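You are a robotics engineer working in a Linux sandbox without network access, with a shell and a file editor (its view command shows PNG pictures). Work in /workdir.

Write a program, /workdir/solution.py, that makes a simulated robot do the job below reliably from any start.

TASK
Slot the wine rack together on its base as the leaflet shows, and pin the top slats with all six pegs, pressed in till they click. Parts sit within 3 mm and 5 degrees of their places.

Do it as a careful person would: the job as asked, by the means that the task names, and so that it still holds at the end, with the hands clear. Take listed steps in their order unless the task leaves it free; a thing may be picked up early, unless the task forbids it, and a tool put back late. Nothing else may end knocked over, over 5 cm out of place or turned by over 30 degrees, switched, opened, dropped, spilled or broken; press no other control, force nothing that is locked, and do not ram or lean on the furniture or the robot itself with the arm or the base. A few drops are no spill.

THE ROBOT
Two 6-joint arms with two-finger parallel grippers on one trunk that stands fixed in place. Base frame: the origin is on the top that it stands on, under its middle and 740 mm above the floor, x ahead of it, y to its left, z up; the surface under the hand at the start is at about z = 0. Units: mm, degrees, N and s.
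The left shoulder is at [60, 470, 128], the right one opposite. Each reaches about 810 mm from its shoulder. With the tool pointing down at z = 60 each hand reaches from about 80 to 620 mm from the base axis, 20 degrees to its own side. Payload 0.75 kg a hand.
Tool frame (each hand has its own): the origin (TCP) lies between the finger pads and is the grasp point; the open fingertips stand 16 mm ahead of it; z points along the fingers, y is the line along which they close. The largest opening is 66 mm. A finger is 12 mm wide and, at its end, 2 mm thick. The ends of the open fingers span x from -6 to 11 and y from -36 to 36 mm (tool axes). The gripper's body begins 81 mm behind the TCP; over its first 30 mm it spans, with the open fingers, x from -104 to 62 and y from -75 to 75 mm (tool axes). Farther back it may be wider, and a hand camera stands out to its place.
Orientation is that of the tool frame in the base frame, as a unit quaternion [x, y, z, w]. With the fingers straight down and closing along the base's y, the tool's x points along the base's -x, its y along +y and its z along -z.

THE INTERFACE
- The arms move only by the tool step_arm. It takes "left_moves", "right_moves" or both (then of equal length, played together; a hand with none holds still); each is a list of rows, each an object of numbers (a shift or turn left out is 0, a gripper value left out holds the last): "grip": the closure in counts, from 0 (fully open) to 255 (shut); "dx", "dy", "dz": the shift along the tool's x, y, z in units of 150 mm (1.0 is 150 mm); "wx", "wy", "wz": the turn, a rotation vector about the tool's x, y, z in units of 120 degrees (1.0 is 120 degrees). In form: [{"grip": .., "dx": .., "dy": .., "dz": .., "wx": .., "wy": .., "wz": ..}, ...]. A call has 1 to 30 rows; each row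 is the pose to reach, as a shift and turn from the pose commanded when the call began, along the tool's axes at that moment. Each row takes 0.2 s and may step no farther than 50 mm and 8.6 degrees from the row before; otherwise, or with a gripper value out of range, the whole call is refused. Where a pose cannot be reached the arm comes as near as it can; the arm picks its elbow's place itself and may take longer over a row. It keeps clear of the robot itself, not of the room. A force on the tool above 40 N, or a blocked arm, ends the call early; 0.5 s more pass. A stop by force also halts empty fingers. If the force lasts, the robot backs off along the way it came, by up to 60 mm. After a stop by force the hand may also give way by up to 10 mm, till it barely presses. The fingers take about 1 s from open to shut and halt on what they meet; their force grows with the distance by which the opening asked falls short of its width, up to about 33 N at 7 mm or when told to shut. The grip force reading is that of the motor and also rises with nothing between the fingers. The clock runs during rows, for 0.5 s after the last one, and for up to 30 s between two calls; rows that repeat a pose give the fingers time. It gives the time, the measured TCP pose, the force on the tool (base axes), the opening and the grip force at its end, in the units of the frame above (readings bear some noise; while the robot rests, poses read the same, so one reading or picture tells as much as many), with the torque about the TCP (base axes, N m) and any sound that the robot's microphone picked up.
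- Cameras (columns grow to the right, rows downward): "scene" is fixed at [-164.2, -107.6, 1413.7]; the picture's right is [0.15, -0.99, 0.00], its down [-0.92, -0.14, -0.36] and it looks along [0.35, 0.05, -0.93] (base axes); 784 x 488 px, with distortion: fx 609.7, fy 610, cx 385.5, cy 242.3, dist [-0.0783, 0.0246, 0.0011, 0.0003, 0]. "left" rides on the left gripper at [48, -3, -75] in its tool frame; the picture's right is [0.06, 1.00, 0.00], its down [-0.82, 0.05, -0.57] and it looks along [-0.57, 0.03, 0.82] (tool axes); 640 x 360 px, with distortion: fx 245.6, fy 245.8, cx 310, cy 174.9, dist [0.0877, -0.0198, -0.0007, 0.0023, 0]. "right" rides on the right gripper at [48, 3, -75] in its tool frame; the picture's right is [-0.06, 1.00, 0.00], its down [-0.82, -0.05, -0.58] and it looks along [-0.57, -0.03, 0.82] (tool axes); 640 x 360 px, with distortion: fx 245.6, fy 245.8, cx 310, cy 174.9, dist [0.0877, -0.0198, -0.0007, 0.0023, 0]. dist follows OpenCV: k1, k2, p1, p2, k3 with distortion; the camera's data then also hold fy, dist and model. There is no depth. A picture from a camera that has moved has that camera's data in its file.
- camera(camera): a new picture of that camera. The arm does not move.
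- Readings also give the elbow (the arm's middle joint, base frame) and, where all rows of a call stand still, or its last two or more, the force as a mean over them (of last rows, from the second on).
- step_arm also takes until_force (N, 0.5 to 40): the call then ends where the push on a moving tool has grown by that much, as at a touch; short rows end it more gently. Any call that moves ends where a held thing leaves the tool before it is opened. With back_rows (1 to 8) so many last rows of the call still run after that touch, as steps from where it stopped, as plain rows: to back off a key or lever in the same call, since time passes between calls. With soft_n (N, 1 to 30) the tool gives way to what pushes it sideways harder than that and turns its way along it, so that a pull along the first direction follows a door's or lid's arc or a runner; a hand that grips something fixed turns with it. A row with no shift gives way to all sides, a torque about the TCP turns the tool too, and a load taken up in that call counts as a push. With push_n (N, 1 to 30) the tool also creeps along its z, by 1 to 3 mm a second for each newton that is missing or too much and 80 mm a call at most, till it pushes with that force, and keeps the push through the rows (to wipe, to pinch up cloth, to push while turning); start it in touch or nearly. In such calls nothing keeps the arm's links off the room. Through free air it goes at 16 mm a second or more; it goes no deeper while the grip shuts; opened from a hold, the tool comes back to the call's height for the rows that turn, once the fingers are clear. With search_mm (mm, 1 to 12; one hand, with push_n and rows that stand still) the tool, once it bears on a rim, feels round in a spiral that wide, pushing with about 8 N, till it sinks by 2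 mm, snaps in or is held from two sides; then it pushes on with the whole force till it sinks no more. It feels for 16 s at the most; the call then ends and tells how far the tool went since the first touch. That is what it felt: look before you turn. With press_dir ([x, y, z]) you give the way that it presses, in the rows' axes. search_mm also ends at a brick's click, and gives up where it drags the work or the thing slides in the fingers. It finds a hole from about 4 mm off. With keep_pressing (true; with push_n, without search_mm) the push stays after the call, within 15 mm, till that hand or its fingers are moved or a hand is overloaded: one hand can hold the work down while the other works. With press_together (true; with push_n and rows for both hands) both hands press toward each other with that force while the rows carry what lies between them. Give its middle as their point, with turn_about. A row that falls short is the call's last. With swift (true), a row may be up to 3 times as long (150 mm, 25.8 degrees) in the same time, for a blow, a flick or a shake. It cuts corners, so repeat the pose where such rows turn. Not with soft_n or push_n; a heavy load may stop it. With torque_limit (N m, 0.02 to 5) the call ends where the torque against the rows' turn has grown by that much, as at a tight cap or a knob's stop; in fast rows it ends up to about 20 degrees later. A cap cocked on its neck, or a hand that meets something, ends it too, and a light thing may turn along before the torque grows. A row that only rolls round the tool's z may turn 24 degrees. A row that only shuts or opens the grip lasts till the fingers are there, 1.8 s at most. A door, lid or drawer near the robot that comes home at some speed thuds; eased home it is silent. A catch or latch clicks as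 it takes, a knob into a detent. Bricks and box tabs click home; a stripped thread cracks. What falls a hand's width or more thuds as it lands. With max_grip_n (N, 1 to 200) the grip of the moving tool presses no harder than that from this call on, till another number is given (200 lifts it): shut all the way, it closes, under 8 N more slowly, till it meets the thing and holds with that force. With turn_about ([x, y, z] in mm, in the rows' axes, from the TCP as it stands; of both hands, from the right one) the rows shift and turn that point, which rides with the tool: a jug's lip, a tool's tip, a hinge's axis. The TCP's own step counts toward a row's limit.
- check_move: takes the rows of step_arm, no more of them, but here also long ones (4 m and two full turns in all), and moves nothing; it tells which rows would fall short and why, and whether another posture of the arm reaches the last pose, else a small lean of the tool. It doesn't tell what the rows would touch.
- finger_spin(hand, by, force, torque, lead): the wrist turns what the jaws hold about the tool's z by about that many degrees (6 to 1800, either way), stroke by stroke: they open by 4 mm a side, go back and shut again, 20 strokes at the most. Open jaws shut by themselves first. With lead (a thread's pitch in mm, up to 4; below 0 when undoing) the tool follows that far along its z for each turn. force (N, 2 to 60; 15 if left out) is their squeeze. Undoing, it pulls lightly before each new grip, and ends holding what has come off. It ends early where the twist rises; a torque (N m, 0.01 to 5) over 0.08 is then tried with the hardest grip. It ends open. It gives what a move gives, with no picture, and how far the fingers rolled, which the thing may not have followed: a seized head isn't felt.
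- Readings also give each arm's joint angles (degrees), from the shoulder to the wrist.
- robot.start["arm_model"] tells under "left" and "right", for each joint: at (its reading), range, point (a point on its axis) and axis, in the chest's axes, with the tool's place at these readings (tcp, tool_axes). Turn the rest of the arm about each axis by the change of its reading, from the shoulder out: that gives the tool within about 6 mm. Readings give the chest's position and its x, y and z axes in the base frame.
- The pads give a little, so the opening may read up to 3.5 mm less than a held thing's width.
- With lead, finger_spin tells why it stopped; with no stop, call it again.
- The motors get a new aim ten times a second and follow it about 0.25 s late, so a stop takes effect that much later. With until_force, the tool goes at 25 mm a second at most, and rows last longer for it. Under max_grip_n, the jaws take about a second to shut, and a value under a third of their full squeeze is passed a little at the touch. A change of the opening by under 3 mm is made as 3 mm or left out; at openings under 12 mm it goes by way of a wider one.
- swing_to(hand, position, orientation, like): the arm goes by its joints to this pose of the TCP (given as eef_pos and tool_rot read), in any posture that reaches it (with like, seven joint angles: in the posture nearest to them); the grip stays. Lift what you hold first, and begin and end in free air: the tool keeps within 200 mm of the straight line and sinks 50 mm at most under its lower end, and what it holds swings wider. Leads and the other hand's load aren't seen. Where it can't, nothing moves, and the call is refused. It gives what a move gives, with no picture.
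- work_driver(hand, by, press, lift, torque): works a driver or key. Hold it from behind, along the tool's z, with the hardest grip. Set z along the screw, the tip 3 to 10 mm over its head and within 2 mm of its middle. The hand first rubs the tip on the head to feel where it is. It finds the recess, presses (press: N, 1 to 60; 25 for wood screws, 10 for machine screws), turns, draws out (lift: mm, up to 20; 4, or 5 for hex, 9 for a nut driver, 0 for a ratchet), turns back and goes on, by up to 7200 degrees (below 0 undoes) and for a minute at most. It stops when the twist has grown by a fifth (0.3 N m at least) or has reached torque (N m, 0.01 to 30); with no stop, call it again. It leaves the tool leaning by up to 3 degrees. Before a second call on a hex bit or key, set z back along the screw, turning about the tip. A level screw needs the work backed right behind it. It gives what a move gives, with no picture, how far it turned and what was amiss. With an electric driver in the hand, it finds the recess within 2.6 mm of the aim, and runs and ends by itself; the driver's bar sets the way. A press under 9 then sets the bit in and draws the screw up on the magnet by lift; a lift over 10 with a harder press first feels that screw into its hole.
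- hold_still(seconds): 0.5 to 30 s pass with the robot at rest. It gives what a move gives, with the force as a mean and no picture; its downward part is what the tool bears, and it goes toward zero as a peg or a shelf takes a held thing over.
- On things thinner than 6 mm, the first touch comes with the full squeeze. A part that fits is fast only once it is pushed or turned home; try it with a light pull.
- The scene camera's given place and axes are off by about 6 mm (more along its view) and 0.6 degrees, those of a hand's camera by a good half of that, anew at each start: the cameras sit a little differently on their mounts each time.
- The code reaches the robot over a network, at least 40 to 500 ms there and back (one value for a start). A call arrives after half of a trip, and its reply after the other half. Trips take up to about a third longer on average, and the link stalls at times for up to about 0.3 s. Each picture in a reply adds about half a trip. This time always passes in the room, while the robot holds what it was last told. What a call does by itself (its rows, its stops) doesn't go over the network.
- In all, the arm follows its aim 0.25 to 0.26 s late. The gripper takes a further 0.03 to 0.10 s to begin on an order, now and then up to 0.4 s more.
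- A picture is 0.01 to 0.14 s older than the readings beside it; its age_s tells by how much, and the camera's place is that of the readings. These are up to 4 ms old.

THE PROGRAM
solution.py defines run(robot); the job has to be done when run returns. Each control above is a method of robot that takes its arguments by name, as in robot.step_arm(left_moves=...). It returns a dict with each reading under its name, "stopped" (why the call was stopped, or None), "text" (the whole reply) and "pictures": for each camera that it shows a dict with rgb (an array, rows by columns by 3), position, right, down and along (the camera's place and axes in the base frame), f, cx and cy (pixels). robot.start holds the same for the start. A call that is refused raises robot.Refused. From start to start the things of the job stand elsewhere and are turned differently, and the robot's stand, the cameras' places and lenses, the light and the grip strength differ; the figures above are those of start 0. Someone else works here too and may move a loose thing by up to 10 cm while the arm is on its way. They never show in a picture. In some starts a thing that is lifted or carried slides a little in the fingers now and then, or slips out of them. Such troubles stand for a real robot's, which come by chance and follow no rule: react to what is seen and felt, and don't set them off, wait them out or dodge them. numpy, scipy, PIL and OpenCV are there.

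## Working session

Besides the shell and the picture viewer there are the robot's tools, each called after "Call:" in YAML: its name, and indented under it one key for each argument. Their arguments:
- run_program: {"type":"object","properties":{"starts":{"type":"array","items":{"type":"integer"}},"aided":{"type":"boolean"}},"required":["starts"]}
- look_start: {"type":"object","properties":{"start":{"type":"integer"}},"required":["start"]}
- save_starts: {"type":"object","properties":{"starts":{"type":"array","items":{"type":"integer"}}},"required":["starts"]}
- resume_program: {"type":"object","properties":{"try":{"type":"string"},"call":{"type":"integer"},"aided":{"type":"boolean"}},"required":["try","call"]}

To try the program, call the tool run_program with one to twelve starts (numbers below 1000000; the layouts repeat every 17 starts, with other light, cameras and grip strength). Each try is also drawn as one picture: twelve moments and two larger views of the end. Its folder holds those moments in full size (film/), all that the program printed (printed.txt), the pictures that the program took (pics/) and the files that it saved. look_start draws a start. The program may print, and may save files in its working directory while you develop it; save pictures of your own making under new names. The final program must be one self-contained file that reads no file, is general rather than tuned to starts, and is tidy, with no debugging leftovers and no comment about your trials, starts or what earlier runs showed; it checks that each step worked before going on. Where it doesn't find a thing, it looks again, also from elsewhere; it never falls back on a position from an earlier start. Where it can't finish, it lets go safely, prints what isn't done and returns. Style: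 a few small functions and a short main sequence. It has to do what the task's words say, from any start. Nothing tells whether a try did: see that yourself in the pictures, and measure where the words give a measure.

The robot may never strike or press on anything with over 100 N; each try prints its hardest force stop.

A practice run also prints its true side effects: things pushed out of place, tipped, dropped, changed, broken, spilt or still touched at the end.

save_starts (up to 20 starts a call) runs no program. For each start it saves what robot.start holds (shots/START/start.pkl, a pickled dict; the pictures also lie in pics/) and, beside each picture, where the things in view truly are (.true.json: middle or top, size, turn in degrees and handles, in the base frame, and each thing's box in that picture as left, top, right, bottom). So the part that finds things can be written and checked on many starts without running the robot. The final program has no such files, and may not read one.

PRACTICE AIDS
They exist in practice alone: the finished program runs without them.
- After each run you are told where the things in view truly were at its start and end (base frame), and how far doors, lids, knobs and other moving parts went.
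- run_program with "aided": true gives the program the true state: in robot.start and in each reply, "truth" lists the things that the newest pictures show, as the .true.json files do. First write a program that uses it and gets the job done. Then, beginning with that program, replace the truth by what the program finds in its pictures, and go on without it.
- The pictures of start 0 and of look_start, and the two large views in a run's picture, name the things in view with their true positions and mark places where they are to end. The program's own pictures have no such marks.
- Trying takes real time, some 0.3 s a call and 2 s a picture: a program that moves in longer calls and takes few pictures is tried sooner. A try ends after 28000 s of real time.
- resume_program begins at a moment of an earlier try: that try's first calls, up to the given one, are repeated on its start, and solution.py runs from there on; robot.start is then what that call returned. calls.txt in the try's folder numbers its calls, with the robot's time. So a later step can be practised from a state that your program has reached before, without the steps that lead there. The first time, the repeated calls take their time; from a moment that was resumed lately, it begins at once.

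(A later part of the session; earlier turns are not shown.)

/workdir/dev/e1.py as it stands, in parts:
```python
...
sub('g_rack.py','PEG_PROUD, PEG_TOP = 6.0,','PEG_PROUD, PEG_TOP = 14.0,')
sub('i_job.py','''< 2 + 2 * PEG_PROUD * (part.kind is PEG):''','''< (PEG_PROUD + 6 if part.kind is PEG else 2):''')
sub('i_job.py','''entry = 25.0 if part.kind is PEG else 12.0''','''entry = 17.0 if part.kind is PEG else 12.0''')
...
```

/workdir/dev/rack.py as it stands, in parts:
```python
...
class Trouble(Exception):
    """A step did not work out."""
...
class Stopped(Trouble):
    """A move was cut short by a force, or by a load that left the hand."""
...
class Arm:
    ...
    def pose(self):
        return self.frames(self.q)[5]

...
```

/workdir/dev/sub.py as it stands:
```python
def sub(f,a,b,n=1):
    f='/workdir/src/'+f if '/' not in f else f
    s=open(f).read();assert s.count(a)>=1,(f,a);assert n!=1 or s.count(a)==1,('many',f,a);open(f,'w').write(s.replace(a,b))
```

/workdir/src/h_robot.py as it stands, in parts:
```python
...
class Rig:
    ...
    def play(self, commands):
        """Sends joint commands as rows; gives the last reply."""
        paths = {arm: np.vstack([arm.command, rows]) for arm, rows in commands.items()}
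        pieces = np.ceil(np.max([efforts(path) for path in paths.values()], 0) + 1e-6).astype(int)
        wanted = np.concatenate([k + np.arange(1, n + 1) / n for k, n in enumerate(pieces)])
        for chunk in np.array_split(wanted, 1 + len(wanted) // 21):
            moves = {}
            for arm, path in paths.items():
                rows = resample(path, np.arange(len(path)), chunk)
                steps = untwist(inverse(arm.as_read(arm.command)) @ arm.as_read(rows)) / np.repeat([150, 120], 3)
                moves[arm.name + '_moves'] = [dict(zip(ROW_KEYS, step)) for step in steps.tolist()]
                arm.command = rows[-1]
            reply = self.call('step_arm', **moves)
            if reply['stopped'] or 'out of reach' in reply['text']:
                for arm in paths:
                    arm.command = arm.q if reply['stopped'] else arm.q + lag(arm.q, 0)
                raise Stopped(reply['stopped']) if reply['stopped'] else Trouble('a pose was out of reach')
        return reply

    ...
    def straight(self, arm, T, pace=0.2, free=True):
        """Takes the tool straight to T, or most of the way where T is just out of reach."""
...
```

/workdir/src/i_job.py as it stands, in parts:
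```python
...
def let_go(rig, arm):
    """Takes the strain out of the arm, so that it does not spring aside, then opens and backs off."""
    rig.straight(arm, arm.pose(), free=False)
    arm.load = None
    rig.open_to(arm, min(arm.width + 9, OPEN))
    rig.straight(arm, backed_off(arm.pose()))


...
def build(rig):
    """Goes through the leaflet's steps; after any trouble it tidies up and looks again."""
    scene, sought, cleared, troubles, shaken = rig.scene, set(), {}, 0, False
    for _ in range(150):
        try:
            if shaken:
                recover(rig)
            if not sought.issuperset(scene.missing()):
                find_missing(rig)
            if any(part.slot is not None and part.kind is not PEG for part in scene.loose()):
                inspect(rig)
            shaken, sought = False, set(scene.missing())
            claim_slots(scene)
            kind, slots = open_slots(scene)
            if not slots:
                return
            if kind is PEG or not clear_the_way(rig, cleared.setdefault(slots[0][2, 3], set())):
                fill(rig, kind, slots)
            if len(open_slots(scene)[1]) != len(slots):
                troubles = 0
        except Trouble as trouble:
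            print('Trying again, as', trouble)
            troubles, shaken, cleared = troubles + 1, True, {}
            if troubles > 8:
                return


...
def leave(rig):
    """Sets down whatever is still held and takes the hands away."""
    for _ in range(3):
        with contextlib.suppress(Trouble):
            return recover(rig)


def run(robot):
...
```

```bash
cd /workdir && cat src/f_plan.py build.py
```

```text
# ---------------------------------------------------------------- keeping clear

def cloud(hull, spacing):
    """Points spread over the skin of a convex solid."""
    corners = hull.corners
    points = (corners + np.linspace(0, 1, 41)[:, None, None, None] * (corners[:, None] - corners)).reshape(-1, 3)
    points = points[hull.distance(points) > -1]
    return np.vstack([corners, points[np.unique(np.round(points / spacing), axis=0, return_index=True)[1]]])


FINGER_CLOUDS = [cloud(hull, 11) for hull in FINGERS]
HAND_CLOUDS = [cloud(hull, 14) for frame, hull in LINKS if frame == 5]
ARM_CLOUDS = [(frame, cloud(hull, 32)) for frame, hull in LINKS if 1 < frame < 5]
TABLE = [(box_hull((-60, -900, -300), (900, 900, -3)), np.eye(4))]
FIXTURES = [(box_hull(low, high), np.eye(4)) for low, high in (
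    ((815, -900, 0), (900, 900, 900)), ((-300, 780, 0), (900, 900, 900)), ((-300, -900, 0), (900, -780, 900)),
    ((-300, -50, 0), (48, 50, 900)), ((-300, -200, 250), (0, 200, 900)))] + [
    (round_hull([(radius, 0), (radius, height)]), shift(60, y))
    for y in (470, -470) for radius, height in ((108, 12), (68, 78), (52, 160))]


def hand(tools, opening):
    """The pieces of a hand at these poses, fingers first, each as points, poses and extra room wanted."""
    fingers = [(points, tools @ shift(0, side * opening / 2), 0) for points, side in zip(FINGER_CLOUDS, (1, -1))]
    return fingers + [(points, tools, 3) for points in HAND_CLOUDS]


def bodies(arm, q, opening, load=None):
    """The moving pieces of an arm in these postures. Its load may slide down in the fingers."""
    F = arm.frames(q)
    out = hand(F[5], opening) + [(points, F[frame], 10) for frame, points in ARM_CLOUDS]
    return out + [(load.kind.points, shift(0, 0, -slide) @ F[5] @ arm.grip, -slide / 4) for slide in (0, 36) if load]


class Room:
    """Posed solids to keep clear of."""

    def __init__(self, solids):
        self.solids = [solid for solid, _ in solids]
        self.into = inverse(np.array([T @ solid.T for solid, T in solids]))
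        self.low, self.high = (np.array([[getattr(s, end)] for s in self.solids]) for end in ('low', 'high'))

    def gaps(self, pieces, enough=25.0):
        """How near the pieces come to anything, for each of their poses."""
        gap = np.full(len(pieces[0][1]), enough)
        for points, poses, extra in pieces:
            middle = (points.min(0) + points.max(0)) / 2
            local = (poses @ np.r_[middle, 1] @ np.swapaxes(self.into, 1, 2))[..., :3]
            rough = norm(local - np.clip(local, self.low, self.high)) - norm(points - middle).max() - extra
            for k in np.flatnonzero((rough < gap).any(1)):
                near = np.flatnonzero((rough[k] < gap) & (gap > 0))
                for i in np.array_split(near, 1 + len(near) // 1000):
                    A = self.into[k] @ poses[i]
                    exact = self.solids[k].distance(points @ np.swapaxes(A[:, :3, :3], 1, 2) + A[:, None, :3, 3])
                    gap[i] = np.minimum(gap[i], exact.min(1) - extra)
        return gap


OWN_FOOT = Room([(round_hull([(r, -128), (r, top)]), np.eye(4)) for r, top in ((123, -35), (53, 48))])
LEVERS = np.array([10, 10, 8, 4, 5, 2.5])


def allowed(q, opening):
    """The robot keeps a hand away from the foot of its arm, and goes by its readings in that."""
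    return OWN_FOOT.gaps(hand(chain(q)[5], opening), 1.0) > 0


def between(a, b, step=10.0):
    return np.linspace(a, b, 2 + int(norm((b - a) * LEVERS) / step))


def stopovers(arm, ends, spread, count=150):
    """Random postures above both ends of a way and in between."""
    far = RANDOM.uniform(0, 1, (count, 1, 1))
    moves = far * (RANDOM.normal(0, 45 * spread, (count, 2, 3)) + [0, 0, 220])
    backed = arm.frames(ends)[5] @ shift(0, 0, -100 * far[..., 0] * RANDOM.uniform(0, 1, (count, 2)))
    above = arm.solve(shift(*np.moveaxis(moves, -1, 0)) @ backed)
    first, last = np.where(np.isnan(above), ends, above).swapaxes(0, 1)
    q = (first + RANDOM.uniform(-0.1, 1.1, (3, count, 1)) * (last - first)).reshape(-1, 6)
    q = np.vstack([*above, q + spread * RANDOM.normal([0, -12, -8, 0, 0, 0], [6, 14, 14, 8, 12, 15], q.shape)])
    return q[np.all((q > LOWEST) & (q < HIGHEST), 1)]


def way_out(arm, start, gaps):
    """Postures that lead from the start, by short steps, up and away to where there is more room."""
    way = [start]
    for _ in range(20):
        near = np.clip(way[-1] + 20 * unit(RANDOM.normal(size=(50, 6))) / LEVERS, LOWEST, HIGHEST)
        moved = arm.frames(near)[5][:, :3, 3] - arm.frames(start)[5][:3, 3]
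        way.append(near[np.argmax(gaps(near) + 0.12 * norm(moved) + 0.06 * moved[:, 2])])
    return np.array(way[1:])


def shortest_way(nodes, passable):
    """Indices that lead from node 0 to node 1, trying each link only when it is wanted."""
    lengths, checked = norm((nodes[:, None] - nodes) * LEVERS) + 1, set()
    lengths[lengths > np.sort(lengths, 1)[:, :20].max(1, keepdims=True)] = np.inf
    for _ in range(150):
        before, way = dijkstra(lengths, directed=False, indices=1, return_predecessors=True)[1], [0]
        while before[way[-1]] >= 0:
            way.append(before[way[-1]])
        blocked = [link for link in zip(way, way[1:]) if link not in checked and not passable(*nodes[list(link)])]
        checked.update(zip(way, way[1:]))
        if not blocked:
            return way[:len(way) * (len(way) > 1)]
        for a, b in blocked:
            lengths[a, b] = lengths[b, a] = np.inf


def cut_corners(way, passable):
    kept = [0]
    while kept[-1] < len(way) - 1:
        kept.append(next(k for k in range(len(way) - 1, kept[-1], -1)
                         if k == kept[-1] + 1 or passable(way[kept[-1]], way[k])))
    return way[kept]


def route(arm, goal, room, shunned=None):
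    """Postures that lead the arm to the goal clear of the room, and its load clear of what is shunned.
    Less room is asked for near the two ends and near the ways out from them."""
    ends = np.array([arm.q, goal])

    def gaps(q):
        pieces = bodies(arm, q, arm.width, arm.load)
        return np.minimum(room.gaps(pieces), shunned.gaps(pieces[-1:]) if shunned else np.inf)

    def clear(q):
        away = norm((q[:, None] - tight) * LEVERS)
        wanted = np.minimum(0.7 * np.maximum(tight_gaps, 0) + 0.06 * away, tight_gaps + 0.4 * away).min(1)
        return (gaps(q) >= wanted.clip(max=21) - 1) & (allowed(q, arm.width) | (away[:, :2].min(1) < 25))

    def passable(a, b):
        return clear(between(a, b)).all()

    if np.isnan(goal).any():
        raise NoWay('out of reach of the %s arm' % arm.name)
    tight, tight_gaps, outlets = ends, gaps(ends), ends
    if tight_gaps[1] < -2:
        raise NoWay('no room for the %s arm' % arm.name)
    if passable(*ends):
        return ends
    for spread in (0.7, 1.0, 1.0, 1.5, 2.0):
        q = stopovers(arm, outlets, spread)
        nodes = np.vstack([tight, q[clear(q)]])
        way = shortest_way(nodes, passable)
        if way:
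            return cut_corners(nodes[way], passable)
        exits = np.array([way_out(arm, end, gaps) for end in ends])
        outlets, exits = exits[:, -1], exits.reshape(-1, 6)
        tight = np.vstack([ends, exits[gaps(exits) > min(4, gaps(ends).min())]])
        tight_gaps = gaps(tight)
    raise NoWay('no way for the %s arm' % arm.name)


# ---------------------------------------------------------------- choosing grasps

HOVER = 55.0


def backed_off(tool):
    """Where the empty hand comes from and goes back to."""
    return tool @ shift(12 * tool[..., 2, 0], 0, 12 * tool[..., 2, 2] - 38)


def lifted(tool):
    return shift(0, 0, HOVER) @ tool


def over_table(tools):
    """The tool poses, raised where the fingertips would meet the table."""
    tips = tools[..., 2, :] @ np.array([(x, y, 16, 1) for x in TIP_X + TIP_WIDTH / 2 * np.array([-1, 1])
                                        for y in (-10, 10)]).T
    return shift(0, 0, np.maximum(1 - tips.min(-1), 0)) @ tools


def clears_table(tools, openings):
    return (tools[:, 2, 2] < 0.1) & (Room(TABLE).gaps(hand(over_table(tools), openings), 3.0) > 2.5)


class Holds:
    """Ways to hold one kind of part. Each family gives the fingertips' poses in the part's frame, the part's
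    thickness there, the opening, the cost, and whether the hold is too rough for anything but moving the part."""

    def __init__(self, kind, *families):
        tools = np.vstack([family[0] for family in families]) @ shift(-TIP_X, 0, -16)
        columns = np.hstack([np.broadcast_arrays(*family[1:]) for family in families])
        room, pieces = Room([(solid, np.eye(4)) for solid in kind.solids]), hand(tools, columns[1])
        free = (room.gaps(pieces[:2]) > 0.6) & (room.gaps(pieces[2:]) > 3)
        self.tools, self.rough = tools[free], columns[3, free] > 0
        self.thickness, self.openings, self.costs = columns[:3, free]

    def suit(self, T):
        """Tells which holds keep the hand off the table for a part at T."""
        return clears_table(T @ self.tools, self.openings)


def face_holds(kind, offsets):
    """Rails and boards are held well down their faces; where it is tight, nearer to the top and opened less."""
    x, lean, spin, way = combinations(offsets, np.arange(-60, 61, 10.0), (0, 180), range(3))
    depth, reach, opening, cost = np.array([(30, 16, 28, 0), (17, 16, 28, 1), (12, 11, 23, 3)])[way].T
    tips = pointing(x, 0, kind.high[2] - depth, 0, lean, spin) @ shift(0, 0, reach)
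    return tips, 15, opening, (lean / 40) ** 2 + (x / 40) ** 2 + cost, False


def ear_holds(kind, notch_at):
    """One that lies flat is held by a corner, with one finger in the notch next to it."""
    end, lean, spin = combinations((-1, 1), np.arange(15, 61, 5.0), (0, 180))
    ear, (y, z) = kind.high[0] - notch_at - 8, TIP_WIDTH / 2 * np.array([f(np.radians(lean)) for f in (np.cos, np.sin)])
    tips = turn('x', -90) @ pointing(end * (kind.high[0] - ear / 2), y - 7, z - 6, -90, lean, spin)
    sides = [turn('z', a) @ T for a in (0, 180) for T in [np.eye(4), kind.flip][:1 + (kind in REVERSIBLE)]]
    return np.vstack([T @ tips for T in sides]), ear, ear + 8, np.tile((lean / 40) ** 2, len(sides)) + 6, True


def slat_holds():
    x, lean, spin = combinations((-112, -90, -60, -30, 0, 30, 60, 90, 112), np.arange(-60, 61, 10.0), (0, 180))
    tips = pointing(x, 0, 2 + TIP_WIDTH / 2 * np.abs(np.sin(np.radians(lean))), 0, lean, spin)
    return tips, 40, 49, (lean / 40) ** 2 + (x / 40) ** 2, np.abs(x) > 60


def peg_holds():
    """Pegs are held by the head. Held askew, by the shaft or end to end, one can only be brought nearer."""
    ways = [(32.5, skew, 28, abs(skew) / 10) for skew in range(-20, 21, 10)]
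    ways += [(15, skew, 22 + abs(skew) / 4, 2 + (skew / 30) ** 2) for skew in range(-60, 61, 10)]
    ways += [(19.5, skew, 50, 3 + abs(abs(skew) - 90) / 5) for skew in (-80, -70, 70, 80, 90)]
    way, back, lean, spin = combinations(range(len(ways)), (0, 180), np.arange(0, 56, 5.0), (0, 180))
    along, skew, opening, cost = np.array(ways)[way].T
    x, _, z = apply(PEG.rest, along[:, None] * [0, 0, 1]).T
    beyond = (z - 1.5 - TIP_WIDTH / 2 * np.sin(np.radians(lean))) / np.cos(np.radians(lean))
    tips = pointing(x, 0, z, 180 + skew + back, lean, spin) @ shift(0, 0, beyond)
    rough = (cost > 0) | (back > 0) | (lean < 10)
    return inverse(PEG.rest) @ tips, 16, opening, ((lean - 30 * ~rough) / 40) ** 2 + cost, rough


HOLDS = {RAIL: Holds(RAIL, face_holds(RAIL, (-84, 0, 84)), ear_holds(RAIL, HALF_SPAN)),
         **{kind: Holds(kind, face_holds(kind, (-30, 0, 30)), ear_holds(kind, RAIL_GAP)) for kind in BOARDS},
         SLAT: Holds(SLAT, slat_holds()), PEG: Holds(PEG, peg_holds())}


def rate(arm, tools, openings, room=None):
    """How awkward it is to come to each of these tool poses; infinite where it cannot be done."""
    shape, tools = tools.shape[:-2], tools.reshape(-1, 4, 4)
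    q = arm.solve(np.array([tools, shift(0, 0, 14) @ tools, lifted(tools), backed_off(tools)]))
    cost = (6 / (np.minimum(q - LOWEST, HIGHEST - q).min(0) + 3)).sum(1) + np.ptp(q, axis=0).max(1) / 30
    able = np.ptp(q, axis=0).max(1) < 35
    if room and able.any():
        q, opening = q[:, able].reshape(-1, 6), np.tile(np.broadcast_to(openings, shape).ravel()[able], 4)
        gap = (room.gaps(bodies(arm, q, opening), 8.0) * allowed(q, opening)).reshape(4, -1).min(0)
        cost[able] += np.where(gap > 2.5, 2 / np.maximum(gap - 2, 0.5), np.inf)
    return np.where(able, cost, np.inf).reshape(shape)


def rate_holds(arm, kind, poses, room, chosen):
    """For each pose of a part and each hold, what it costs; holds not chosen are left infinite."""
    holds = HOLDS[kind]
    costs = np.full((len(poses), len(holds.costs)), np.inf)
    costs[:, chosen] = rate(arm, poses[:, None] @ holds.tools[chosen], holds.openings[chosen], room)
    return costs + holds.costs / 2


import glob,sys
src=''.join(open(f).read() for f in sorted(glob.glob('/workdir/src/[a-y]_*.py'))).rstrip()+'\n'
open('/workdir/dev/rack.py','w').write(src)
if len(sys.argv)>1:
    extra=''.join(open(f).read() for f in sys.argv[1:] if f!='final')
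    open('/workdir/solution.py','w').write(src+extra)
```

```bash
cd /workdir && ./e <<'E'
from sub import sub
sub('i_job.py','''    rig.straight(arm, arm.pose(), free=False)
    arm.load = None
''','''    with contextlib.suppress(Trouble):
        rig.straight(arm, arm.pose(), free=False)
    arm.load = None
''')
sub('i_job.py','''    except Trouble as trouble:
        print('Giving up, as', trouble)
''','''    except Exception as trouble:
        print('Giving up, as', trouble)
''')
sub('h_robot.py','''                raise Stopped(reply['stopped']) if reply['stopped'] else Trouble('a pose was out of reach')
''','''                raise Stopped('the arm was ' + reply['stopped']) if reply['stopped'] else Trouble('it is out of reach')
''')
E
awk 'length>120' src/*.py; sed -n 1,60p dev/hooks.py | cut -c1-220; cat dev/footer.py
```

```text
"""Development logging round the real program."""
import os,sys,time,pickle,json,traceback,copyreg
import numpy as np,cv2
np.set_printoptions(precision=1,suppress=True,linewidth=200)
def install(G):
    cfg=json.load(open('/workdir/dev/cfg.json'))
    st=dict(calls=0,clock=0,looks=0,rig=None);f=[None];data=[]
    def log(*a):
        if f[0] is None: f[0]=open('log.txt','a')
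        print('[%d %.0fs]'%(st['calls'],st['clock']),*a,file=f[0],flush=True)
    G['log']=log;G['ST']=st
    Rig,Scene=G['Rig'],G['Scene'];inverse,untwist,agreement,apply=G['inverse'],G['untwist'],G['agreement'],G['apply']
    def name(p): return '%s%d'%(p.kind.name[0],st['rig'].scene.parts.index(p))
    def wrap(owner,key,before=None,after=None):
        d=owner if isinstance(owner,dict) else None
        orig=d[key] if d else getattr(owner,key)
        def w(*a,**k):
            m=before(*a,**k) if before else None
            r=orig(*a,**k)
            if after: after(r,m,*a,**k)
            return r
        if d: d[key]=w
        else: setattr(owner,key,w)
    class Proxy:
        def __init__(s,robot): s.r=robot;s.start=robot.start;s.Refused=robot.Refused
        def __getattr__(s,n):
            def w(**k):
                try: r=getattr(s.r,n)(**k)
                except s.Refused as e: log('REFUSED',n,e);raise
                st['calls']+=1
                if 'clock' in r: st['clock']=r['clock']
                if r.get('stopped'): log('STOP',r['stopped'],r['text'][:400])
                extra=[l for l in r.get('text','').split('\n') if any(w in l.lower() for w in ('click','thud','sound','short','crack','heard','left the'))]
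                if extra: log('TEXT',extra)
                if r.get('truth'): st['truth']=r['truth']
                return r
            return w
    def after_call(r,m,rig,control,**k):
        data.append(dict(n=st['calls'],control=control,moved=[a for a in k if 'moves' in a],arms=[dict(q=a.q,c=a.command,strain=a.ways,bias=a.bias,w=a.width,load=a.load and a.load.kind.name,F=r[a.name+'_force'],M=r[a.nam
    wrap(Rig,'call',None,after_call)
    def after_straight(r,m,rig,arm,T,pace=.2,free=True):
        P=arm.pose();log('  straight',arm.name[0],'d',T[:3,3]-m[:3,3],'err',P[:3,3]-T[:3,3],untwist(inverse(T)@P)[3:],'F',np.array(r[arm.name+'_force']),'' if free else 'CONTACT')
    wrap(Rig,'straight',lambda rig,arm,*a,**k:arm.pose(),after_straight)
    wrap(Rig,'travel',None,lambda r,m,rig,arm,q:log('  travel',arm.name[0],arm.pose()[:3,3],'err',arm.pose()[:3,3]-arm.frames(q)[5][:3,3]))
    wrap(Rig,'open_to',None,lambda r,m,rig,arm,w:log('  grip',arm.name[0],w,'->',arm.width))
    def draw(s,traces):
        im=np.clip(s.image,0,255).astype(np.uint8)[...,::-1];im=cv2.resize(im,None,fx=2,fy=2,interpolation=cv2.INTER_CUBIC)
        for t in traces:
            if t.sight is s and t.part.T is not None:
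                t.place();e,c=t.match(1)
                for u,a,b in zip(t.at,e,c): cv2.circle(im,tuple(np.round(u*2+.5).astype(int)),1,(0,255,0) if abs(a)<1 and b>.15 else (255,0,0),-1)
        return im
    def before_look(rig,*o,**k): return {p:p.T for p in rig.scene.known()},[a.grip for a in rig.arms]
    def after_look(tr,m,rig,*o,**k):
        S=rig.scene;out=[]
        for p,T in m[0].items():
            sh,am=agreement(tr,[p])
            if p.T is None: out.append('%s LOST(%.2f/%d)'%(name(p),sh,am));continue
            d=p.middle()-apply(T,p.kind.middle)
            if np.abs(d).max()>.8 or (sh<.5 and am>25) or any(a.load is p for a in rig.arms): out.append('%s %s %.2f/%d'%(name(p),d,sh,am))


import sys; sys.path.insert(0,'/workdir/dev')
import hooks
run=hooks.install(globals())
```

```bash
cd /workdir && cp -r src bak/src_039
```

```text
(no output)
```

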